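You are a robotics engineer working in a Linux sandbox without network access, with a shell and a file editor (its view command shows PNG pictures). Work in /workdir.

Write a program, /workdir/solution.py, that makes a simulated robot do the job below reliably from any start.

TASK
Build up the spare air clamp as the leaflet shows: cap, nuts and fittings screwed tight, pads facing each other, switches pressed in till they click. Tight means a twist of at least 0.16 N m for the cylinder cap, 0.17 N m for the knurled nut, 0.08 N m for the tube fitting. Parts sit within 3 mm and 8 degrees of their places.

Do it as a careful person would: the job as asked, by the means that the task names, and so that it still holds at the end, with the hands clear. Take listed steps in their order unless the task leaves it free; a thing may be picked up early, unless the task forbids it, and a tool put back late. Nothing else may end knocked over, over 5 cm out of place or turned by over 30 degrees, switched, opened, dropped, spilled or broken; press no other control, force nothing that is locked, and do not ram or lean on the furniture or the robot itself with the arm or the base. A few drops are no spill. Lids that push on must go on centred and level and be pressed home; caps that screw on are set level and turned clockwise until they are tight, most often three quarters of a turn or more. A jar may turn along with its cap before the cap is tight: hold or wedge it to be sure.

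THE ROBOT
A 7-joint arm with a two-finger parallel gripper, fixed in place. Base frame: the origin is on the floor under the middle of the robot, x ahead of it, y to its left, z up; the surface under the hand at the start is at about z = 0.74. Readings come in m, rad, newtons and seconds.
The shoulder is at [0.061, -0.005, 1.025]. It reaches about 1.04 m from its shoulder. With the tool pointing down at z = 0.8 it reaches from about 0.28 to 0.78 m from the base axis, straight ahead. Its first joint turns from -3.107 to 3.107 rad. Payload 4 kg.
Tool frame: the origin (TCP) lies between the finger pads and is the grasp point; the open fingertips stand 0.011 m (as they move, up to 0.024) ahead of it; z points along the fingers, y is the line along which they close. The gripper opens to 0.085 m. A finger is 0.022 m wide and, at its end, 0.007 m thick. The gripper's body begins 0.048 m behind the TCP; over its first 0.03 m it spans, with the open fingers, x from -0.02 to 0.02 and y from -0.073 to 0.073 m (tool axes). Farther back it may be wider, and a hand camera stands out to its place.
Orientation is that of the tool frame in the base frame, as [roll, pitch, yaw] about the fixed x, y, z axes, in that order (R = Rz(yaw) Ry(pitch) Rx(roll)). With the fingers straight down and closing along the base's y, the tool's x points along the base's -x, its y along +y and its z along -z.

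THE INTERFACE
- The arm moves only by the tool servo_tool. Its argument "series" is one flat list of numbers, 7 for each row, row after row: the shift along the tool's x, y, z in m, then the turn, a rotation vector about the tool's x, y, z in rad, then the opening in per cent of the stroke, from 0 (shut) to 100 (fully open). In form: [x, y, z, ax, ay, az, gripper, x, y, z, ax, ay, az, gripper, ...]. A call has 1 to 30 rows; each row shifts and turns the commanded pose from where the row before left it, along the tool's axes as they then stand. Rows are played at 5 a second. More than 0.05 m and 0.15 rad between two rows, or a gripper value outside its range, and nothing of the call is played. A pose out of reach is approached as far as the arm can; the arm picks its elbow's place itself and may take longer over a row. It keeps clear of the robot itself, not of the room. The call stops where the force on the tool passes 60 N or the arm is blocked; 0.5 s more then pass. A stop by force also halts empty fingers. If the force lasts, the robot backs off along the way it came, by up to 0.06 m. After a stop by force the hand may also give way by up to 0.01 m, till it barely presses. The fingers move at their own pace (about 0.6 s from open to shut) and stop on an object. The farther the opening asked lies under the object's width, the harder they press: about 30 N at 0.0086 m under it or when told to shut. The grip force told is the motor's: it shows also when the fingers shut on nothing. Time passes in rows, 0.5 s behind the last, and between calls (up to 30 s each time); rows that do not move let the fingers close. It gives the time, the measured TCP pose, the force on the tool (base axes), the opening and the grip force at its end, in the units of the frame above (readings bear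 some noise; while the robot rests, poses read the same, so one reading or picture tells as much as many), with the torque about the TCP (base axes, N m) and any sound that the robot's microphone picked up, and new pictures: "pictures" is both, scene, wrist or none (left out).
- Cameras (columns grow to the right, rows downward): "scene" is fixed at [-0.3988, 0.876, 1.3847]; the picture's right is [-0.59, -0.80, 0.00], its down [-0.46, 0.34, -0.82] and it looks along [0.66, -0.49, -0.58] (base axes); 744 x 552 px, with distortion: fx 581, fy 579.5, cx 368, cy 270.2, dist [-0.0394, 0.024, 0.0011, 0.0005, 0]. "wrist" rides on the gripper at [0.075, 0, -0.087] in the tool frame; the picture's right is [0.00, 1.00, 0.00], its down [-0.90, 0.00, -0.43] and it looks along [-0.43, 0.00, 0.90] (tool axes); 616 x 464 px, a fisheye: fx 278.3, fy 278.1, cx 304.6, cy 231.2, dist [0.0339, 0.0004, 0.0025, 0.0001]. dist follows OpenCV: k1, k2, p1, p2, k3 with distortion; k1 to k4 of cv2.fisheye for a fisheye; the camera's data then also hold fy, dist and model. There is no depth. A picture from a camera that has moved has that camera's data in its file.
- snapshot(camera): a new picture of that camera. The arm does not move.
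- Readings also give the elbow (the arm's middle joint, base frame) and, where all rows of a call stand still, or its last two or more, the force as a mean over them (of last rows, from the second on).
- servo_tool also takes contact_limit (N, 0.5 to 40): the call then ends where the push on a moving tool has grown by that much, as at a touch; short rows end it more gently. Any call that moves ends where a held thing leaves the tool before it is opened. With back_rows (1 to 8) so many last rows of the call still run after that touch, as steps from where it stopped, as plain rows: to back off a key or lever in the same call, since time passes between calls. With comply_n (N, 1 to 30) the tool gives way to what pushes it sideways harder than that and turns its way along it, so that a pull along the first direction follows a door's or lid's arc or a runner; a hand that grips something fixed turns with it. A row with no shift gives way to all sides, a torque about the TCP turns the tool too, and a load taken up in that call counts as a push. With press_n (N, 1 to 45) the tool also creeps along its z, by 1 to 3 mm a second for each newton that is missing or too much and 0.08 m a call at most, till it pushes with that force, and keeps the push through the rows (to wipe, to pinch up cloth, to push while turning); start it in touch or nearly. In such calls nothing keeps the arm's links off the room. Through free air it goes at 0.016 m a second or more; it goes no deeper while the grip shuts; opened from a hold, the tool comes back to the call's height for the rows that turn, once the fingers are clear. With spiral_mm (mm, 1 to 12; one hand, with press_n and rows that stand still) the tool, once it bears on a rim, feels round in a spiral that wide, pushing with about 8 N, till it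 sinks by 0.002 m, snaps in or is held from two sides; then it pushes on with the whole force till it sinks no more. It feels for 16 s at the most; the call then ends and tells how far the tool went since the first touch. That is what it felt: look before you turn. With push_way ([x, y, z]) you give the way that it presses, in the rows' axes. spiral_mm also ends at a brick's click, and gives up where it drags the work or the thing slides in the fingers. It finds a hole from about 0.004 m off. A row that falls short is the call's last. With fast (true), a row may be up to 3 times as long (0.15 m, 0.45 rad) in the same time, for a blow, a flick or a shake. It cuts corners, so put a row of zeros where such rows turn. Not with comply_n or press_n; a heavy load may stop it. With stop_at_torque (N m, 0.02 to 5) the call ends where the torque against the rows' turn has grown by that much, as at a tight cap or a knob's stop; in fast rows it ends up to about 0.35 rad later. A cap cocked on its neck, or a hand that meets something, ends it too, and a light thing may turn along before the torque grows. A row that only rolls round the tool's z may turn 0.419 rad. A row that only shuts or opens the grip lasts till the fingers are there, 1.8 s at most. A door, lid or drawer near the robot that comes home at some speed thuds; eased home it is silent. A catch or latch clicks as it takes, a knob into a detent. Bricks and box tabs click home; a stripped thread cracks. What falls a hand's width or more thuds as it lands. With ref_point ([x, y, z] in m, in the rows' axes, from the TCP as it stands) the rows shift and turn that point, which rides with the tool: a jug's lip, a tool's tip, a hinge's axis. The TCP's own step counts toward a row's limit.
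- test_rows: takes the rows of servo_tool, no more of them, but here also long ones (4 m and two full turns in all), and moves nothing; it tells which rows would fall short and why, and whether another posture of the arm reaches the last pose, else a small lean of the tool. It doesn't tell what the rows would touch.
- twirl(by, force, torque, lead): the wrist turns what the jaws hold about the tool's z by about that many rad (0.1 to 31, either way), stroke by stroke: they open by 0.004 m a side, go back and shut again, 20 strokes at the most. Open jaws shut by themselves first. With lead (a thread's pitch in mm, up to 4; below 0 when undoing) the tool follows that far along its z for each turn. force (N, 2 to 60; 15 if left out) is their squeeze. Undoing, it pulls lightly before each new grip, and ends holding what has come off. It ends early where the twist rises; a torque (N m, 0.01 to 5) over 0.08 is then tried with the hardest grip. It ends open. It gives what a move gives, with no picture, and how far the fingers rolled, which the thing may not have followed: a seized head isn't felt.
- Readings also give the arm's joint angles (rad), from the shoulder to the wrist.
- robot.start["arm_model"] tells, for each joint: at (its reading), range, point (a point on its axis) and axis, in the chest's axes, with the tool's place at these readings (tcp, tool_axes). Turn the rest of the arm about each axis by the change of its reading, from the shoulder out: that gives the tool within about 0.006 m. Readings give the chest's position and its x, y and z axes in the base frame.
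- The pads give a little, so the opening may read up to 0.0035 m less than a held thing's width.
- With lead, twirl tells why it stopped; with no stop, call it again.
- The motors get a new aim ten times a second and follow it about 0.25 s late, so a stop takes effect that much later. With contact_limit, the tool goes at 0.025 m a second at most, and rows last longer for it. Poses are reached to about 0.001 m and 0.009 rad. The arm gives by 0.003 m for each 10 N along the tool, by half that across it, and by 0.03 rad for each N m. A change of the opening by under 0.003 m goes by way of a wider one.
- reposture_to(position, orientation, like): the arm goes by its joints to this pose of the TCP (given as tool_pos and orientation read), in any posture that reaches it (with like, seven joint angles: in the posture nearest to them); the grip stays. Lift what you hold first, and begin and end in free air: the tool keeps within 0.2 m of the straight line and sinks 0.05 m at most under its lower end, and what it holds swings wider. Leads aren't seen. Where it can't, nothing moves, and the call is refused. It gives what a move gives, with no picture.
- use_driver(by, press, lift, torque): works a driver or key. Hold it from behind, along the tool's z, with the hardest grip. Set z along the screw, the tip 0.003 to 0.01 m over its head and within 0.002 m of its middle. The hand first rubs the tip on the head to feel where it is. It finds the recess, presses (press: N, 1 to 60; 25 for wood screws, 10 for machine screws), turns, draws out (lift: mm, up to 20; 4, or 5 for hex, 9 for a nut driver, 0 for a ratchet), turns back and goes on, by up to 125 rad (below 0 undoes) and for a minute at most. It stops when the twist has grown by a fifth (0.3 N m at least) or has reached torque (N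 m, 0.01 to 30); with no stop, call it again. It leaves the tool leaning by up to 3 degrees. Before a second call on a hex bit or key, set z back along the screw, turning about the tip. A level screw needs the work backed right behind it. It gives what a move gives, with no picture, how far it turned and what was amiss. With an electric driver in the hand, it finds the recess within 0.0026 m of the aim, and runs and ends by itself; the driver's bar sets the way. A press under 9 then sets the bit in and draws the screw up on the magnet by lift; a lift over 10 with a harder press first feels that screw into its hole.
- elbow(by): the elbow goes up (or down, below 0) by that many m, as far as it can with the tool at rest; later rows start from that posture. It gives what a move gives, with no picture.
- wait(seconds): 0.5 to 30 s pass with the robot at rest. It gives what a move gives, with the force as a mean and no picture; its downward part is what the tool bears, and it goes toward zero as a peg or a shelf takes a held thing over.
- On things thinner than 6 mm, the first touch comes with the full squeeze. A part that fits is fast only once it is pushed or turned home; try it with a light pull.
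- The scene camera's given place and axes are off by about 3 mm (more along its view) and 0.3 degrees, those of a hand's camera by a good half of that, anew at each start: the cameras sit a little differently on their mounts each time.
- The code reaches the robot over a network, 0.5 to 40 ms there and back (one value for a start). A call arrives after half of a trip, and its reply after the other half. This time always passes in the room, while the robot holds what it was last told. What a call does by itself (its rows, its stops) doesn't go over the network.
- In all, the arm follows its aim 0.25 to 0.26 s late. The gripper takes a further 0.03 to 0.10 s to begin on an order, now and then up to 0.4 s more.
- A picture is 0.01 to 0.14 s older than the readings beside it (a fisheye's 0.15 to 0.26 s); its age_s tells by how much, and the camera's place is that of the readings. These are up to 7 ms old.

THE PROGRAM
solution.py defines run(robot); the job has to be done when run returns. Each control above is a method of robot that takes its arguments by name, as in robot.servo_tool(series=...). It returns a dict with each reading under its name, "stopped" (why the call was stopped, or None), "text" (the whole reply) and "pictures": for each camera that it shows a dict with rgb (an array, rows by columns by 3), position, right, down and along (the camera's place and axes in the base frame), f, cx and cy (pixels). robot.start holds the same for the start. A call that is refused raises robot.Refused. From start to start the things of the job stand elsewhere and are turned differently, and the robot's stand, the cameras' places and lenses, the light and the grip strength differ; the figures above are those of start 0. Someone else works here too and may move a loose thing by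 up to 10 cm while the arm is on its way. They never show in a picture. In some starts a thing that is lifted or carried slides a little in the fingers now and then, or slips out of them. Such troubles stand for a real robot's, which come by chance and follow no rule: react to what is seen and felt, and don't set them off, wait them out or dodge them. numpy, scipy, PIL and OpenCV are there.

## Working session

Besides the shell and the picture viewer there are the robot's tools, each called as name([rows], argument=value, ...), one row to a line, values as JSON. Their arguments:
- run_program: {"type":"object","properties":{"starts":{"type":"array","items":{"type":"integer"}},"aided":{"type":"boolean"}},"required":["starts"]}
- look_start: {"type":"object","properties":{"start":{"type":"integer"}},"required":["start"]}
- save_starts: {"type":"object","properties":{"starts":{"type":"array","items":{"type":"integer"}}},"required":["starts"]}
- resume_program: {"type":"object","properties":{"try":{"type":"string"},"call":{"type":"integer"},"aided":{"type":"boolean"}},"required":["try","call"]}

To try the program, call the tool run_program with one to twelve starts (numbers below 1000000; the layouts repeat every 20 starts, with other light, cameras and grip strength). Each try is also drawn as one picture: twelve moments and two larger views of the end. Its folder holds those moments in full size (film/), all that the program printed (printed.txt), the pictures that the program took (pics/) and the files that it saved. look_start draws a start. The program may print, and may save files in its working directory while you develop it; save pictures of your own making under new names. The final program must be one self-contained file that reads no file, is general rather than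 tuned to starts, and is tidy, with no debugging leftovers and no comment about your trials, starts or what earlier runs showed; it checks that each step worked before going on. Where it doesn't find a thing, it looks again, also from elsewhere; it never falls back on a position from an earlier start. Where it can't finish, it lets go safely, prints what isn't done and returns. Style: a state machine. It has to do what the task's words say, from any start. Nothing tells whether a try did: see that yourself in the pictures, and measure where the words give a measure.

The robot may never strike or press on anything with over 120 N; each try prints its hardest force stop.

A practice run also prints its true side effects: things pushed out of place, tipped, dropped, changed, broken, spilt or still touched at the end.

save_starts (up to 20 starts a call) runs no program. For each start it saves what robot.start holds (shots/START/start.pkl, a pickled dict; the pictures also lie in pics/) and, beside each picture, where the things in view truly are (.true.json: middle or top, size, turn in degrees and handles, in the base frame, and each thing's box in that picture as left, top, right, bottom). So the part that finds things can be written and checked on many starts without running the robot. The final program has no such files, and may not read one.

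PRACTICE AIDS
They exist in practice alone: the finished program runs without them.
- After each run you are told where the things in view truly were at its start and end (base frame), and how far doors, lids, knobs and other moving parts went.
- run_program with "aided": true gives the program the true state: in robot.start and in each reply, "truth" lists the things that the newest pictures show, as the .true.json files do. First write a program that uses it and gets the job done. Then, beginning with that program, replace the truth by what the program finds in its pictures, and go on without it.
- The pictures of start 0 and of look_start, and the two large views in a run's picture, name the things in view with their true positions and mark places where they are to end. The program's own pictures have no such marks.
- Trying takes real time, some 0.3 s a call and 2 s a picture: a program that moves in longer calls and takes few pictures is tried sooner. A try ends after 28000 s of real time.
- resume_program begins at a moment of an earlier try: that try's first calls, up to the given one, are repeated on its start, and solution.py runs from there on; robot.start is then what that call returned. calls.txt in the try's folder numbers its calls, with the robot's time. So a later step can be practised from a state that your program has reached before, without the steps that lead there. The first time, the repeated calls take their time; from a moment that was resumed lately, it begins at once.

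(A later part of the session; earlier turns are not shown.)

run_program(starts=[1,39,2,4,8,11,15,16], aided=true)

```text
start 1: the program ran to its end; ended at 962 s after 562 calls; force stops 0; side effects: none; picture: runs/023_start1/film.png
truly, at the start (base frame, m): brass piston middle [0.408, 0.317, 0.765], turned 167.0 degrees; piston spring middle [0.257, 0.55, 0.747], turned 90.0 degrees; clamp jaw middle [0.156, 0.628, 0.767], turned -158.0 degrees; grip pad middle [0.571, 0.401, 0.759], turned -148.0 degrees; clamp jaw middle [0.21, 0.811, 0.767], turned -79.0 degrees; grip pad middle [0.53, 0.493, 0.759], turned 107.0 degrees; cylinder cap middle [0.144, 0.73, 0.747], turned -52.0 degrees; knurled nut middle [0.267, 0.709, 0.747], turned 107.0 degrees; tube fitting middle [0.414, 0.424, 0.755], turned 36.0 degrees; reed switch middle [0.334, 0.401, 0.759], turned -45.0 degrees; knurled nut middle [0.258, 0.656, 0.747], turned 136.0 degrees; tube fitting middle [0.466, 0.468, 0.755], turned -6.0 degrees; reed switch middle [0.363, 0.373, 0.759], turned -45.0 degrees; red lead middle [0.59, 0.203, 0.743]; grey lead middle [0.656, 0.137, 0.743]; red plug middle [0.681, 0.264, 0.746], turned -45.0 degrees
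truly, at the end (base frame, m): brass piston middle [0.368, 0.572, 0.802], turned -74.0 degrees; piston spring middle [0.279, 0.692, 0.747], turned -113.0 degrees; clamp jaw middle [0.401, 0.731, 0.767], turned -52.0 degrees; grip pad middle [0.571, 0.401, 0.759], turned -148.0 degrees; clamp jaw middle [0.359, 0.776, 0.768], turned -51.0 degrees; grip pad middle [0.53, 0.493, 0.759], turned 107.0 degrees; cylinder cap middle [0.412, 0.558, 0.806], turned -105.0 degrees; knurled nut middle [0.267, 0.709, 0.747], turned 107.0 degrees; tube fitting middle [0.363, 0.511, 0.781], turned 41.0 degrees; reed switch middle [0.398, 0.619, 0.783], turned -46.0 degrees; knurled nut middle [0.258, 0.656, 0.747], turned 136.0 degrees; tube fitting middle [0.355, 0.539, 0.778], turned -46.0 degrees; reed switch middle [0.377, 0.435, 0.743], turned -31.0 degrees; leaflet middle [0.538, 0.767, 0.873], turned -43.0 degrees

start 39: the program ran to its end; ended at 1861 s after 867 calls; force stops 0; side effects: none; picture: runs/023_start39/film.png
truly, at the start (base frame, m): brass piston middle [0.499, 0.544, 0.765], turned -160.0 degrees; piston spring middle [0.413, 0.204, 0.747], turned -83.0 degrees; clamp jaw middle [0.552, 0.461, 0.767], turned -115.0 degrees; grip pad middle [0.468, 0.084, 0.759], turned -92.0 degrees; clamp jaw middle [0.402, 0.361, 0.767], turned 172.0 degrees; grip pad middle [0.378, 0.004, 0.759], turned -155.0 degrees; cylinder cap middle [0.518, 0.138, 0.747], turned 82.0 degrees; knurled nut middle [0.523, 0.011, 0.747], turned -166.0 degrees; tube fitting middle [0.627, 0.085, 0.755], turned 80.0 degrees; reed switch middle [0.37, 0.197, 0.759], turned -90.0 degrees; knurled nut middle [0.607, 0.151, 0.747], turned -50.0 degrees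; tube fitting middle [0.313, 0.28, 0.755], turned -99.0 degrees; reed switch middle [0.37, 0.157, 0.759], turned -90.0 degrees
truly, at the end (base frame, m): brass piston middle [0.53, 0.288, 0.791], turned 86.0 degrees; piston spring middle [0.438, 0.334, 0.747], turned -101.0 degrees; clamp jaw middle [0.529, 0.35, 0.815], turned 91.0 degrees; grip pad middle [0.502, 0.154, 0.759], turned -33.0 degrees; clamp jaw middle [0.407, 0.283, 0.774], turned 4.0 degrees; grip pad middle [0.53, 0.322, 0.829], turned 91.0 degrees; cylinder cap middle [0.53, 0.287, 0.795], turned 96.0 degrees; knurled nut middle [0.616, 0.253, 0.747], turned -56.0 degrees; tube fitting middle [0.468, 0.319, 0.778], turned 66.0 degrees; reed switch middle [0.576, 0.088, 0.743], turned -79.0 degrees; knurled nut middle [0.53, 0.365, 0.803], turned 16.0 degrees; tube fitting middle [0.435, 0.311, 0.751], turned -128.0 degrees; reed switch middle [0.573, 0.314, 0.783], turned 141.0 degrees; leaflet middle [0.776, 0.274, 0.873], turned -88.0 degrees

start 2: the program ran to its end; ended at 992 s after 535 calls; force stops 0; side effects: none; picture: runs/023_start2/film.png
truly, at the start (base frame, m): brass piston middle [0.305, 0.281, 0.765], turned -37.0 degrees; piston spring middle [0.525, 0.55, 0.747], turned 33.0 degrees; clamp jaw middle [0.57, 0.455, 0.767], turned -101.0 degrees; grip pad middle [0.368, 0.321, 0.759], turned -42.0 degrees; clamp jaw middle [0.415, 0.459, 0.767], turned 173.0 degrees; grip pad middle [0.719, 0.081, 0.759], turned 144.0 degrees; cylinder cap middle [0.33, 0.504, 0.747], turned -74.0 degrees; knurled nut middle [0.343, 0.052, 0.747], turned 7.0 degrees; tube fitting middle [0.441, 0.164, 0.755], turned 114.0 degrees; reed switch middle [0.37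, 0.197, 0.759], turned -90.0 degrees; knurled nut middle [0.448, 0.082, 0.747], turned 162.0 degrees; tube fitting middle [0.476, 0.004, 0.755], turned -118.0 degrees; reed switch middle [0.37, 0.157, 0.759], turned -90.0 degrees; red plug middle [0.518, -0.101, 0.746], turned -90.0 degrees; red lead middle [0.411, -0.123, 0.743]
truly, at the end (base frame, m): brass piston middle [0.512, 0.287, 0.802], turned -78.0 degrees; piston spring middle [0.541, 0.378, 0.795], turned 19.0 degrees; clamp jaw middle [0.639, 0.313, 0.747], turned 1.0 degrees; grip pad middle [0.368, 0.321, 0.759], turned -42.0 degrees; clamp jaw middle [0.466, 0.375, 0.775], turned 83.0 degrees; grip pad middle [0.719, 0.081, 0.759], turned 144.0 degrees; cylinder cap middle [0.508, 0.32, 0.799], turned -100.0 degrees; knurled nut middle [0.343, 0.052, 0.747], turned 7.0 degrees; tube fitting middle [0.416, 0.19, 0.749], turned -97.0 degrees; reed switch middle [0.517, 0.265, 0.792], turned 137.0 degrees; knurled nut middle [0.448, 0.082, 0.747], turned 162.0 degrees; tube fitting middle [0.475, 0.329, 0.778], turned -16.0 degrees; reed switch middle [0.452, 0.203, 0.764], turned -77.0 degrees; leaflet middle [0.788, 0.355, 0.873], turned -91.0 degrees; red plug middle [0.518, -0.101, 0.746], turned -90.0 degrees; red lead middle [0.411, -0.123, 0.743]

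start 4: the program ran to its end; ended at 1000 s after 559 calls; force stops 0; side effects: clamp pad on the floor; picture: runs/023_start4/film.png
truly, at the start (base frame, m): brass piston middle [0.315, 0.363, 0.765], turned 175.0 degrees; piston spring middle [0.624, 0.331, 0.747], turned -3.0 degrees; clamp jaw middle [0.348, 0.505, 0.767], turned 24.0 degrees; grip pad middle [0.367, 0.342, 0.759], turned -45.0 degrees; clamp jaw middle [0.456, 0.572, 0.767], turned 31.0 degrees; grip pad middle [0.452, 0.161, 0.759], turned -105.0 degrees; cylinder cap middle [0.346, 0.624, 0.747], turned -161.0 degrees; knurled nut middle [0.636, 0.411, 0.747], turned 55.0 degrees; tube fitting middle [0.508, 0.235, 0.755], turned -165.0 degrees; reed switch middle [0.441, 0.224, 0.759], turned -45.0 degrees; knurled nut middle [0.704, 0.282, 0.747], turned -177.0 degrees; tube fitting middle [0.617, 0.099, 0.755], turned -151.0 degrees; reed switch middle [0.469, 0.196, 0.759], turned -45.0 degrees
truly, at the end (base frame, m): brass piston middle [0.491, 0.4, 0.791], turned 124.0 degrees; piston spring middle [0.538, 0.585, 0.749], turned -47.0 degrees; clamp jaw middle [0.534, 0.357, 0.815], turned -45.0 degrees; grip pad middle [0.515, 0.377, 0.829], turned -45.0 degrees; clamp jaw middle [0.378, 0.369, 0.751], turned 108.0 degrees; grip pad middle [0.312, 0.179, 0.006], turned 36.0 degrees; cylinder cap middle [0.492, 0.399, 0.811], turned -173.0 degrees; knurled nut middle [0.639, 0.475, 0.752], turned -91.0 degrees; tube fitting middle [0.467, 0.332, 0.779], turned -137.0 degrees; reed switch middle [0.611, 0.48, 0.743], turned 143.0 degrees; knurled nut middle [0.545, 0.346, 0.809], turned -29.0 degrees; tube fitting middle [0.572, 0.272, 0.749], turned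 -132.0 degrees; reed switch middle [0.504, 0.442, 0.783], turned -44.0 degrees; leaflet middle [0.651, 0.62, 0.873], turned -45.0 degrees

start 8: the program ran to its end; ended at 1439 s after 817 calls; force stops 0; side effects: clamp pad on the floor; picture: runs/023_start8/film.png
truly, at the start (base frame, m): brass piston middle [0.611, 0.458, 0.765], turned -55.0 degrees; piston spring middle [0.222, 0.353, 0.747], turned -52.0 degrees; clamp jaw middle [0.407, 0.508, 0.767], turned 1.0 degrees; grip pad middle [0.671, 0.048, 0.759], turned 53.0 degrees; clamp jaw middle [0.324, 0.445, 0.767], turned -16.0 degrees; grip pad middle [0.64, 0.374, 0.759], turned -130.0 degrees; cylinder cap middle [0.492, 0.673, 0.747], turned -123.0 degrees; knurled nut middle [0.404, 0.299, 0.747], turned -176.0 degrees; tube fitting middle [0.701, 0.271, 0.755], turned -8.0 degrees; reed switch middle [0.511, 0.153, 0.759], turned -45.0 degrees; knurled nut middle [0.528, 0.074, 0.747], turned 28.0 degrees; tube fitting middle [0.75, 0.321, 0.755], turned 140.0 degrees; reed switch middle [0.54, 0.125, 0.759], turned -45.0 degrees; contact bridge middle [0.139, 0.575, 0.755], turned -45.0 degrees; contact bridge middle [0.168, 0.603, 0.755], turned -45.0 degrees; contact bridge middle [0.196, 0.631, 0.755], turned -45.0 degrees
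truly, at the end (base frame, m): brass piston middle [0.561, 0.331, 0.791], turned 0.0 degrees; piston spring middle [0.461, 0.371, 0.755], turned -54.0 degrees; clamp jaw middle [0.605, 0.286, 0.815], turned -45.0 degrees; clamp jaw middle [0.517, 0.374, 0.815], turned 134.0 degrees; grip pad middle [0.613, 0.407, 0.746], turned 133.0 degrees; cylinder cap middle [0.561, 0.33, 0.795], turned -142.0 degrees; knurled nut middle [0.489, 0.378, 0.803], turned -144.0 degrees; reed switch middle [0.56, 0.443, 0.743], turned 100.0 degrees; knurled nut middle [0.616, 0.275, 0.809], turned -118.0 degrees; tube fitting middle [0.54, 0.264, 0.781], turned 176.0 degrees; reed switch middle [0.575, 0.371, 0.783], turned -45.0 degrees; leaflet middle [0.748, 0.52, 0.873], turned -45.0 degrees

start 11: the program ran to its end; ended at 1424 s after 817 calls; force stops 0; side effects: none; picture: runs/023_start11/film.png
truly, at the start (base frame, m): brass piston middle [0.063, 0.419, 0.765], turned 136.0 degrees; piston spring middle [0.35, 0.357, 0.747], turned 178.0 degrees; clamp jaw middle [0.364, 0.534, 0.767], turned -137.0 degrees; grip pad middle [0.336, 0.18, 0.759], turned 33.0 degrees; clamp jaw middle [0.083, 0.665, 0.767], turned -169.0 degrees; grip pad middle [0.468, 0.406, 0.759], turned 132.0 degrees; cylinder cap middle [0.186, 0.715, 0.747], turned -146.0 degrees; knurled nut middle [0.425, 0.288, 0.747], turned 73.0 degrees; tube fitting middle [0.269, 0.618, 0.755], turned 170.0 degrees; reed switch middle [0.228, 0.295, 0.759], turned -45.0 degrees; knurled nut middle [0.304, 0.297, 0.747], turned -23.0 degrees; tube fitting middle [0.19, 0.57, 0.755], turned 25.0 degrees; reed switch middle [0.257, 0.267, 0.759], turned -45.0 degrees; leaflet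 middle [0.49, 0.616, 0.873], turned -43.0 degrees
truly, at the end (base frame, m):

start 15: the program ran to its end; ended at 1190 s after 614 calls; force stops 0; side effects: none; picture: runs/023_start15/film.png
truly, at the start (base frame, m): brass piston middle [0.401, 0.281, 0.765], turned 53.0 degrees; piston spring middle [0.598, 0.363, 0.747], turned -173.0 degrees; clamp jaw middle [0.511, 0.513, 0.767], turned -92.0 degrees; grip pad middle [0.642, 0.417, 0.759], turned -44.0 degrees; clamp jaw middle [0.609, 0.505, 0.767], turned -22.0 degrees; grip pad middle [0.365, 0.334, 0.759], turned 83.0 degrees; cylinder cap middle [0.384, 0.424, 0.747], turned 137.0 degrees; knurled nut middle [0.52, 0.086, 0.747], turned 142.0 degrees; tube fitting middle [0.442, 0.161, 0.755], turned 145.0 degrees; reed switch middle [0.37, 0.197, 0.759], turned -90.0 degrees; knurled nut middle [0.392, 0.07, 0.747], turned 113.0 degrees; tube fitting middle [0.628, 0.239, 0.755], turned -110.0 degrees; reed switch middle [0.37, 0.157, 0.759], turned -90.0 degrees; red plug middle [0.518, -0.101, 0.746], turned -90.0 degrees; red lead middle [0.411, -0.123, 0.743]
truly, at the end (base frame, m): brass piston middle [0.53, 0.287, 0.791], turned -26.0 degrees; clamp jaw middle [0.601, 0.476, 0.773], turned 23.0 degrees; grip pad middle [0.642, 0.417, 0.759], turned -44.0 degrees; clamp jaw middle [0.608, 0.524, 0.767], turned -56.0 degrees; grip pad middle [0.365, 0.334, 0.759], turned 83.0 degrees; cylinder cap middle [0.53, 0.287, 0.795], turned -139.0 degrees; knurled nut middle [0.52, 0.086, 0.747], turned 142.0 degrees; tube fitting middle [0.403, 0.135, 0.749], turned -92.0 degrees; reed switch middle [0.573, 0.263, 0.783], turned -2.0 degrees; knurled nut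 middle [0.392, 0.07, 0.747], turned 113.0 degrees; tube fitting middle [0.463, 0.303, 0.778], turned -71.0 degrees; reed switch middle [0.569, 0.306, 0.783], turned -89.0 degrees; leaflet middle [0.781, 0.319, 0.873], turned -92.0 degrees; finger guard middle [0.585, 0.763, 0.749], turned -92.0 degrees; contact bridge middle [0.485, 0.758, 0.755], turned -90.0 degrees; contact bridge middle [0.445, 0.758, 0.755], turned -90.0 degrees

start 16: the program ran to its end; ended at 1951 s after 1034 calls; force stops 0; side effects: none; picture: runs/023_start16/film.png
truly, at the start (base frame, m): brass piston middle [0.499, 0.415, 0.765], turned 67.0 degrees; piston spring middle [0.716, 0.422, 0.747], turned -99.0 degrees; clamp jaw middle [0.502, 0.492, 0.767], turned -95.0 degrees; grip pad middle [0.691, 0.055, 0.759], turned -5.0 degrees; clamp jaw middle [0.605, 0.517, 0.767], turned 34.0 degrees; grip pad middle [0.726, 0.158, 0.759], turned -12.0 degrees; cylinder cap middle [0.431, 0.519, 0.747], turned 86.0 degrees; knurled nut middle [0.58, 0.131, 0.747], turned -5.0 degrees; tube fitting middle [0.525, 0.004, 0.755], turned 174.0 degrees; reed switch middle [0.47, 0.197, 0.759], turned -90.0 degrees; knurled nut middle [0.515, 0.175, 0.747], turned 119.0 degrees; tube fitting middle [0.72, 0.317, 0.755], turned 87.0 degrees; reed switch middle [0.47, 0.157, 0.759], turned -90.0 degrees; red lead middle [0.511, -0.123, 0.743]
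truly, at the end (base frame, m): brass piston middle [0.63, 0.287, 0.791], turned -112.0 degrees; piston spring middle [0.591, 0.049, 0.749], turned -130.0 degrees; clamp jaw middle [0.63, 0.349, 0.815], turned 90.0 degrees; grip pad middle [0.674, -0.018, 0.746], turned 59.0 degrees; clamp jaw middle [0.63, 0.225, 0.815], turned -90.0 degrees; grip pad middle [0.63, 0.321, 0.829], turned 90.0 degrees; cylinder cap middle [0.63, 0.287, 0.795], turned 36.0 degrees; knurled nut middle [0.611, 0.226, 0.803], turned 23.0 degrees; tube fitting middle [0.496, 0.194, 0.749], turned -6.0 degrees; reed switch middle [0.669, 0.306, 0.784], turned -90.0 degrees; knurled nut middle [0.63, 0.365, 0.803], turned -180.0 degrees; tube fitting middle [0.568, 0.319, 0.778], turned 63.0 degrees; reed switch middle [0.697, 0.294, 0.743], turned 18.0 degrees; leaflet middle [0.88, 0.319, 0.873], turned -92.0 degrees
```

```bash
cd /workdir; ls; wc -l src/*; ls runs | tail -30; cat mk.sh; cat sum.sh; cat sum2.sh; cat dev/tq.py; cat dev/e8.py
```

```text
dev
mk.sh
pics
runs
shots
show.sh
solution.py
src
start0
sum.sh
sum2.sh
v
  208 src/p0_core.py
  165 src/p1_things.py
  190 src/p2_view.py
  290 src/p3_find.py
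  180 src/p4_arm.py
  255 src/p5_bench.py
  377 src/p6_job.py
 1665 total
018_start16
018_start17
018_start18
018_start19
019_start9
020_start0
020_start19
020_start6
020_start9
021_start1
021_start10
021_start12
021_start13
021_start14
021_start17
021_start2
021_start26
021_start3
021_start39
021_start5
021_start7
022_start10
023_start1
023_start11
023_start15
023_start16
023_start2
023_start39
023_start4
023_start8
#!/bin/bash
cd /workdir; if [ "$1" = final ]; then cat src/p*.py > solution.py; else cat src/p*.py dev/h.py $1 > solution.py; fi; python3 -c "import ast;ast.parse(open('/workdir/solution.py').read())"
#!/bin/bash
# compact summary of a run: ./sum.sh 020_start19
for d in /workdir/runs/${1%/}$([[ $1 == */ ]] || echo "*"); do echo "== $(basename $d)"; grep -v '^$' $d/printed.txt | python3 -c "
import sys,re
line=''; 
for l in sys.stdin:
    l=l.rstrip()
    if l.startswith('CHOOSE'): print(line); line=l[7:]+':'
    elif l.startswith('  LOAD'): line+=' L'+re.sub(r' +',' ',l.split('shift')[1]).replace('pitch ','p').replace('score ','s')
    elif l.startswith('  SEAT'): line+=' S'+re.sub(r' +',' ',l.split(' at')[1]).replace('yaw ','y').replace('score ','s')
    elif l.startswith('  SEEN'): line+=' V'+(re.sub(r' +',' ',l.split('moved')[1]).replace('score ','s') if 'moved' in l else 'NOT')
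    elif l.startswith('INSERT'): n=0
    elif l.startswith(('SURVEY','SET_DOWN','RECOVER','GIVE','INSPECT')): line+=' '+l.split()[0]
    elif not l.startswith(' ') and not l.split()[0].isupper(): line+=' <<'+l+'>>'
    elif 'heard' in l: line+=' '+l[l.index('heard'):][:40]
print(line)
"; done
#!/bin/bash
# only the parts with incidents
for d in /workdir/runs/${1}*; do b=$(basename $d); /workdir/sum.sh "${b}/" 2>/dev/null | sed "1s/.*/== $b/" | grep '==\|<<\|NOT\|CRASH' | sed 's/ V\[[^]]*\] s[0-9.]*/ V/g; s/ L [-0-9.]* s[0-9.]*/ L/g; s/ S\[[^]]*\] y[-0-9.]* s[0-9.]*/ S/g; s/RECOVER /R /g; s/SURVEY/SV/g; s/ is missing or out of reach; looking again./ missing/g' | cut -c1-${2:-260}; done
import re,glob,sys
for f in sorted(glob.glob(f'/workdir/runs/{sys.argv[1]}*/printed.txt')):
    L=[l for l in open(f) if l.strip()]; cur=None; out=[]
    for l in L:
        if not l.startswith(' '):
            w=l.split()
            if w[0].isupper(): cur=[w[0],' '.join(w[1:-1]),[]]; out.append(cur)
        elif ' Tz' in l and cur:
            m=re.search(r'n(\d+) p\[(.*?)\].*?Tz(\S+) o(\S+)/(\S+)',l)
            cur[2].append((int(m.group(1)),float(m.group(3)),float(m.group(4)),float(m.group(5)),m.group(2).split()[-1]))
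    print(f.split('/')[-2], 'force', max(x[3] for s,k,r in out for x in r))
    for s,k,r in out:
        if s=='SCREW' and (len(sys.argv)<3 or sys.argv[2] in k): print('  ',k[-4:],len(r),'z',r[-1][4],' '.join(f'{x[1]*100:.0f}' for x in r[-int(sys.argv[3]) if len(sys.argv)>3 else -16:]))


# ---- practice: let each part go once on its way, and skip what is not found again
_rng = np.random.default_rng(); _dropped = set(); _travel = Job.travel
def travel(self, goal, width=None):
    key = self.todo[0] if self.todo else None
    if self.load and self.now == 'ALIGN' and key not in _dropped:
        _dropped.add(key); arm = self.arm
        path = self.bench.route(arm.aim, arm.roll, goal, arm.opening, self.load); k = int(_rng.uniform(0.35, 0.95) * len(path))
        print(f'  DROP {key[0].name} at', _rel(path[k] @ self.load.pose))
        arm.play([(T, 0 if i < k else self.grasp.grip.width + 5 * MM) for i, T in enumerate(path)]); arm.grip(0); self.require()
        return
    _travel(self, goal, width)
Job.travel = travel
def skip(self):
    kind, i = self.todo.pop(0); print(f'skipped {kind.name}')
    if kind is JAW: self.todo = [k for k in self.todo if k not in ((NUT, i), (PAD, i))]
    self.setbacks = self.states = self.surveys = 0
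_choose = Job.choose
def choose(self):
    while self.todo:
        kind = self.todo[0][0]; things = [t for t in self.bench.loose if t.kind is kind]
        if self.setbacks <= 3 and not self.lacking and self.bench.choose(things, self.bench.seat(*self.todo[0])): break
        skip(self)
    return _choose(self)
Job.choose = choose
_screw, _check = Job.screw, Job.check
Job.screw = lambda self: _screw(self) if self.todo[0][1] == 0 else State.RELEASE
def check(self):
    if self.todo[0][0].thread and self.todo[0][1] == 1:
        self.bench.fitted[self.todo.pop(0)] = Thing.of(self.seat.kind, self.seat.at(self.seat.kind.home)); self.setbacks = self.states = 0; return State.CHOOSE
    return _check(self)
Job.check = check
```

```bash
cd /workdir; cat src/p6_job.py
```

```text
# ---------------------------------------------------------------- the job

# Places of the camera in the clamp's frame: x, y, heading and height. The first survey ends close over the clamp.
SURVEYS = ([(0.06, y, 180, 0.38) for y in (-0.24, 0, 0.24)]
           + [(-0.02, 0.04, -90, 0.25), (-0.02, -0.04, 90, 0.25), (0.05, 0, 180, 0.22)],
           [(x, y * np.sign(x), 180, 0.27) for x in (-0.08, 0.14) for y in (-0.3, -0.1, 0.1, 0.3)],
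           [(x, y * np.sign(x), heading, 0.3) for x, heading in ((-0.12, 135), (0.1, 225)) for y in (-0.36, -0.12, 0.12, 0.36)])
PECKS = [(0, 0)] + [(0.8 * np.cos(angle), 0.8 * np.sin(angle)) for angle in np.array((0, 180, 60, 240, 120, 300)) * DEG]
MOST_SETBACKS, MOST_STATES = 12, 120


class Setback(Exception):
    """A step didn't work out."""


class State(Enum):
    FIND_CLAMP = auto()
    SURVEY = auto()
    INSPECT = auto()
    CHOOSE = auto()
    APPROACH = auto()
    PICK = auto()
    SET_DOWN = auto()
    ALIGN = auto()
    INSERT = auto()
    SCREW = auto()
    TIGHTEN = auto()
    RELEASE = auto()
    CHECK = auto()
    RECOVER = auto()
    GIVE_UP = auto()
    PARK = auto()
    DONE = auto()


class Job:
    """The state machine. Each state is the method of its name, which returns the next state."""

    def __init__(self, robot):
        self.arm = Arm(robot)
        self.todo = [(kind, index) for kind in PARTS for index in range(len(kind.seats))]
        self.bench = self.frame = self.seat = self.grasp = self.load = self.failed = None
        self.surveys = self.setbacks = self.states = self.wound = 0
        self.seat_touched = False

    def run(self):
        state = State.FIND_CLAMP
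        while state is not State.DONE:
            state = self.step(state)
        left = ', '.join(f'{kind.name} {index + 1}' for kind, index in self.todo)
        print(f'Not done: {left}.' if left else 'The air clamp is built up.')

    def step(self, state):
        ending = state in (State.GIVE_UP, State.PARK)
        self.states += 1
        if not ending and (self.setbacks > MOST_SETBACKS or self.states > MOST_STATES):
            return State.GIVE_UP
        try:
            return getattr(self, state.name.lower())()
        except (Setback, self.arm.robot.Refused) as trouble:
            print(f'{state.name.lower()}: {trouble}')
            self.setbacks, self.failed = self.setbacks + 1, state
            return State.DONE if ending else State.RECOVER

    # ------------------------------------------------------------ helpers

    @property
    def holding(self):
        return -4.5 * MM < self.arm.opening - self.grasp.grip.width < 2.5 * MM

    @property
    def height(self):
        """How high the foot of the load is over the table, in mm."""
        return ((self.arm.tool @ self.load.pose)[2, 3] - TABLE) / MM

    @property
    def lacking(self):
        """Whether fewer parts of the present kind are known than are still to be fitted."""
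        kind = self.todo[0][0]
        return sum(thing.kind is kind for thing in self.bench.loose) < sum(other is kind for other, _ in self.todo)

    def require(self, arrived=True):
        if self.load and not self.holding:
            raise Setback(f'the {self.load.kind.name} has left the fingers')
        if not arrived:
            raise Setback('the hand did not get there')

    def travel(self, goal, width=None):
        arm = self.arm
        path = self.bench.route(arm.aim, arm.roll, goal, width or arm.opening, self.load)
        if path is None:
            raise Setback('there is no free way')
        self.require(arm.follow(path, width))

    def rise(self, by=HOVER):
        """Goes straight up, gently at first."""
        first = raised(self.arm.aim, min(by, 30 * MM))
        return self.arm.follow(between(self.arm.aim, first, 8 * MM) + between(first, raised(self.arm.aim, by), 20 * MM))

    def let_go(self):
        """Stops pushing, opens a little and rises."""
        arm = self.arm
        arm.shift(UP * max(0, arm.tool[2, 3] - arm.aim[2, 3]))
        arm.grip(arm.opening + 8 * MM)
        self.load = None
        self.rise()

    def look_at_load(self):
        view = self.arm.look()
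        self.require()
        self.load = locate_load(view, self.arm.tool, self.load, self.bench.bodies())
        return view

    def look_from(self, spot, heading, height):
        """A view of a spot from above, with the heading given in the clamp's frame. None if there is no way there."""
        arm = self.arm
        place = lookout(spot, yaw_of(self.frame) + heading * DEG, height)
        path = place is not None and self.bench.route(arm.aim, arm.roll, place, STROKE)
        return arm.look() if path and arm.follow(path, STROKE) else None

    def look_at_seat(self, heights):
        """The part on its seat, sought from two sides, or None."""
        views = filter(None, (self.look_from(self.seat.pose[:3, 3], heading, 0.2) for heading in (150, 210)))
        return next(filter(None, (self.bench.on_seat(view, self.seat, heights) for view in views)), None)

    def push_home(self):
        """Pushes the load down into its seat. Tells whether it was stopped where it should be."""
        kind = self.seat.kind
        self.arm.shift(UP * min(0, kind.home - 4.5 - self.height) * MM, 1.2 * MM, contact_limit=kind.push)
        self.require()
        return self.arm.clicked if kind is SWITCH else kind.seated - 2.5 < self.height < kind.home + kind.slack

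    def on_thread(self, yaw):
        """The tool's pose that holds the part at this yaw, as far down its thread as it has been turned."""
        kind = self.seat.kind
        height = max(kind.seated, kind.home - kind.thread.lead * self.wound / (2 * np.pi))
        return tool_for(self.seat.at(height, yaw), kind.grips[0])

    def regrip(self, to):
        """Steps that open the fingers, centre them on the thread, roll back to this yaw and shut."""
        aim = self.arm.aim
        yaw = wrap(tilt_and_heading(aim)[1] - tilt_and_heading(self.on_thread(0))[1])
        back = [self.on_thread(way) for way in np.linspace(yaw, to, int(abs(to - yaw) / 0.41) + 2)[1:]]
        wide = self.seat.kind.grips[0].width + 8 * MM
        return [(T, wide) for T in [aim, *between(aim, self.on_thread(yaw), 10 * MM), *back]] + [(back[-1], 0)]

    def stroke(self, yaw, by, row):
        """Steps that turn the part clockwise from this yaw, which counts as turned."""
        count, steps = int(np.ceil(by / row)), []
        for i in range(count):
            self.wound += by / count
            steps.append((self.on_thread(yaw - by * (i + 1) / count), 0))
        return steps

    def new_goal(self):
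        """A free place to set the load down, upright if its hold allows."""
        thing = Thing.of(self.load.kind, self.arm.tool @ self.load.pose)
        goals = self.bench.goals(thing, self.load.pose, self.grasp.grip.width, thing.kind.rests, self.bench.spots(thing))
        self.grasp.goal = next(goals, None)
        if self.grasp.goal is None:
            raise Setback(f'there is no place to set the {thing.kind.name} down')

    def lower_onto_goal(self):
        target = self.grasp.goal.pose @ inverse(self.load.pose)
        self.travel(raised(target, HOVER))
        self.arm.descend(target, ((25, 10), (8, 4), (-3, 1.2)), 3)
        self.require()
        self.bench.loose.append(self.grasp.goal)
        self.let_go()

    # ------------------------------------------------------------ finding

    def find_clamp(self):
        arm = self.arm
        picture = arm.robot.start['pictures']['scene']
        clamp = find_clamp(View(picture, place_of(picture)))
        arm.unfold()
        for bearing in np.array((0, 40, 80, -40, -80)) * DEG:
            if clamp:
                break
            spot = (*SHOULDER[:2], TABLE) + turn(UP * bearing) @ (0.55, 0, 0)
            arm.follow(between(arm.aim, lookout(spot, bearing + np.pi, 0.48), 40 * MM, arm.roll), STROKE)
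            clamp = find_clamp(arm.look()) or find_clamp(arm.look('scene'))
        if clamp is None:
            print('The clamp body is nowhere to be seen.')
            return State.DONE
        self.bench, self.frame = Bench(clamp), clamp.pose
        return State.SURVEY

    def survey(self):
        arm, bench = self.arm, self.bench
        places = SURVEYS[self.surveys % len(SURVEYS)]
        self.surveys += 1
        views = list(filter(None, (self.look_from(apply(self.frame, (x, y, 0)), *way) for x, y, *way in places)))
        if len(views) < 2:
            raise Setback('the bench could not be looked over')
        if bench.mat is None:
            clamp, mount = calibrate(views, bench.clamp)
            if clamp.score < 0.35:
                raise Setback('the clamp body is not seen clearly')
            bench.clamp, arm.camera = clamp, arm.camera @ mount
            views = [view.corrected(mount) for view in views]
        bench.take_stock(views, [RACK] + [kind for kind, _ in self.todo], 0.33 + 0.04 * min(self.surveys, 3))
        return State.INSPECT if self.seat_touched and self.lacking else State.CHOOSE

    def inspect(self):
        """A part that was lost over its seat may have come to rest there."""
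        kind = self.seat.kind
        self.seat_touched = False
        seen = self.look_at_seat([kind.seated] if kind is SPRING else {kind.seated, kind.home})
        if seen and kind is SPRING:
            return State.CHECK
        self.bench.loose += [seen] if seen else []
        return State.CHOOSE

    def choose(self):
        if not self.todo:
            return State.PARK
        kind, index = self.todo[0]
        self.seat = self.bench.seat(kind, index)
        things = [thing for thing in self.bench.loose if thing.kind is kind]
        self.grasp = self.bench.choose([thing for thing in things if self.seat.bears(thing)] or things, self.seat)
        if self.grasp and not (self.lacking and self.surveys < len(SURVEYS)):
            return State.APPROACH
        print(f'A {kind.name} is missing or out of reach; looking again.')
        self.setbacks += 1
        return State.SURVEY

    # ------------------------------------------------------------ fetching

    def approach(self):
        expected = self.grasp.thing
        self.travel(raised(self.grasp.tool, HOVER), self.grasp.opening)
        thing = self.bench.refresh(self.arm.look(), expected.middle, expected)
        if thing is None:
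            print(f'The {expected.kind.name} is not where it was; looking again.')
            return State.SURVEY
        self.grasp = self.bench.choose([thing], self.seat)
        if self.grasp is None:
            return State.CHOOSE
        return State.PICK if length(thing.middle - expected.middle) < 8 * MM else State.APPROACH

    def pick(self):
        arm, grasp, thing = self.arm, self.grasp, self.grasp.thing
        self.travel(raised(grasp.tool, HOVER), grasp.opening)
        self.bench.loose.remove(thing)
        self.surveys = 0
        self.require(arm.descend(grasp.tool, ((30, 10), (10, 5), (3, 2), (0, 1.5)), 6))
        arm.grip(0)
        if not self.holding:
            raise Setback(f'the fingers missed the {thing.kind.name}')
        if thing.kind is SWITCH and abs(arm.opening - grasp.grip.width) > 1.1 * MM:
            self.bench.loose.append(Thing.of(SWITCH, thing.pose @ flat(0, 0, 0, np.pi / 2)))
            self.let_go()
            return State.CHOOSE
        off = inverse(arm.tool) @ grasp.tool
        self.load = Thing.of(thing.kind, pose(off[:3, 3] * (1, 0, 1), turn(turn_of(off[:3, :3]) * LEFT)) @ grasp.hold)
        self.seat_touched = True
        if self.seat.bears(thing) and self.push_home():
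            return State.SCREW if thing.kind.thread else State.RELEASE
        self.require(self.rise())
        return State.SET_DOWN if grasp.goal else State.ALIGN

    def set_down(self):
        goal = self.grasp.goal
        self.travel(raised(goal.pose @ inverse(self.load.pose), HOVER))
        self.bench.refresh(self.look_at_load(), goal.middle)
        if self.bench.room(goal.pose @ inverse(self.load.pose), self.arm.opening + 8 * MM, self.load) < 4 * MM:
            self.new_goal()
            return State.SET_DOWN
        self.lower_onto_goal()
        return State.CHOOSE

    # ------------------------------------------------------------ fitting

    def align(self):
        bench, (kind, index) = self.bench, self.todo[0]
        at_rim = self.seat.at(kind.rim) @ inverse(self.load.pose)
        hovers = [raised(at_rim, by * MM) for by in range(18, 100, 8)]
        self.travel(next((T for T in hovers if bench.room(T, self.arm.opening, self.load) > ROOM + 2 * MM), hovers[-1]))
        view = self.look_at_load()
        if kind is PAD:
            jaw = bench.fitted[JAW, index]
            cover = [*bench.bodies(jaw), Body(kind.shape, self.arm.tool @ self.load.pose)]
            seen = settle([view], jaw, cover, (3, 2, 1.5, 1.2))
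            if seen.score > 0.35:
                bench.fitted[JAW, index] = seen
            self.seat = bench.seat(kind, index)
        return State.INSERT

    def insert(self):
        arm, seat, kind = self.arm, self.seat, self.seat.kind
        start, arm.clicked = kind.rim + 2, False
        for peck in PECKS:
            target = pose((*np.multiply(peck, MM), 0)) @ seat.at(start) @ inverse(self.load.pose)
            arm.descend(target, ((10, 6), (5, 1.5), (2, 1), (0, 1))[any(peck):], kind.push, self.load.pose[:3, 3])
            self.require()
            if self.push_home():
                return State.SCREW if kind.thread else State.RELEASE
            start = min(self.height + 2, kind.rim + 2)
            arm.shift(UP * 8 * MM, 2 * MM)
        raise Setback(f'the {kind.name} does not slide in')

    def screw(self):
        """Runs the part down its thread, stroke by stroke, till little more than the last twist is left."""
        arm, seat, thread = self.arm, self.seat, self.seat.kind.thread
        self.wound = seat.first_stroke
        self.require(arm.follow([shifted(turned(arm.aim, -UP * self.wound * u, seat.pose[:3, 3]), -UP * u * 1.2 * MM)
                                 for u in np.linspace(0, 1, 6)[1:]]))
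        while (left := 2 * np.pi * thread.turns - 1.0 - self.wound) > 0.1:
            self.require(arm.play(self.regrip(seat.arc) + self.stroke(seat.arc, min(2 * seat.arc, left), 0.41)))
            if arm.reply['ft_torque'][2] > thread.tight + 0.06:
                break
        return State.TIGHTEN

    def tighten(self):
        """Turns on till the twist has stopped two strokes. A grip that slips is asked for less, but always enough."""
        arm, tight, arc = self.arm, self.seat.kind.thread.tight, min(self.seat.arc, 0.5)
        stops = 0
        for slipped in range(18):
            self.require(arm.play(self.regrip(arc)))
            twist = max(tight + 0.04, 1.6 * tight + 0.03 - 0.02 * max(0, slipped - stops - 1))
            arrived = arm.play(self.stroke(arc, 2 * arc, 0.15), stop_at_torque=twist)
            stopped = 'torque grew' in arm.reply['text']
            self.require(arrived or stopped)
            stops += stopped
            if stops == 2:
                return State.RELEASE
        raise Setback(f'the {self.seat.kind.name} does not get tight')

    def release(self):
        self.let_go()
        return State.CHECK

    def check(self):
        kind, heights = self.seat.kind, [self.seat.kind.seated]
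        seen = self.bench.on_seat(self.arm.look(), self.seat, heights)
        if not self.seat.is_filled_by(seen):
            seen = self.look_at_seat(heights)
        if not self.seat.is_filled_by(seen):
            raise Setback(f'the {kind.name} is not seen in its place')
        T = shifted(seen.pose, UP * (self.seat.pose - seen.pose)[2, 3]) if kind is JAW else self.seat.pose
        self.bench.fitted[self.todo.pop(0)] = Thing.of(kind, T)
        self.setbacks = self.states = 0
        self.seat_touched = False
        return State.CHOOSE

    # ------------------------------------------------------------ ending

    def recover(self):
        """Gets the hand free and up. A part that is still held is taken back to the table for a new grip."""
        arm = self.arm
        arm.rest()
        if self.load and (not self.holding or self.failed in (State.SCREW, State.TIGHTEN)):
            self.load = None
        if not self.load:
            arm.grip(min(max(arm.width, arm.opening + 8 * MM), STROKE))
        self.rise(max(0, TABLE + 0.15 - arm.aim[2, 3]))
        if not self.load:
            return State.SURVEY
        self.new_goal()
        return State.SET_DOWN

    def give_up(self):
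        if self.load and self.holding:
            self.rise(max(0, TABLE + 0.15 - self.arm.aim[2, 3]))
            self.new_goal()
            self.lower_onto_goal()
        return State.PARK

    def park(self):
        self.rise(max(0, TABLE + 0.25 - self.arm.aim[2, 3]))
        return State.DONE


def run(robot):
    Job(robot).run()
```

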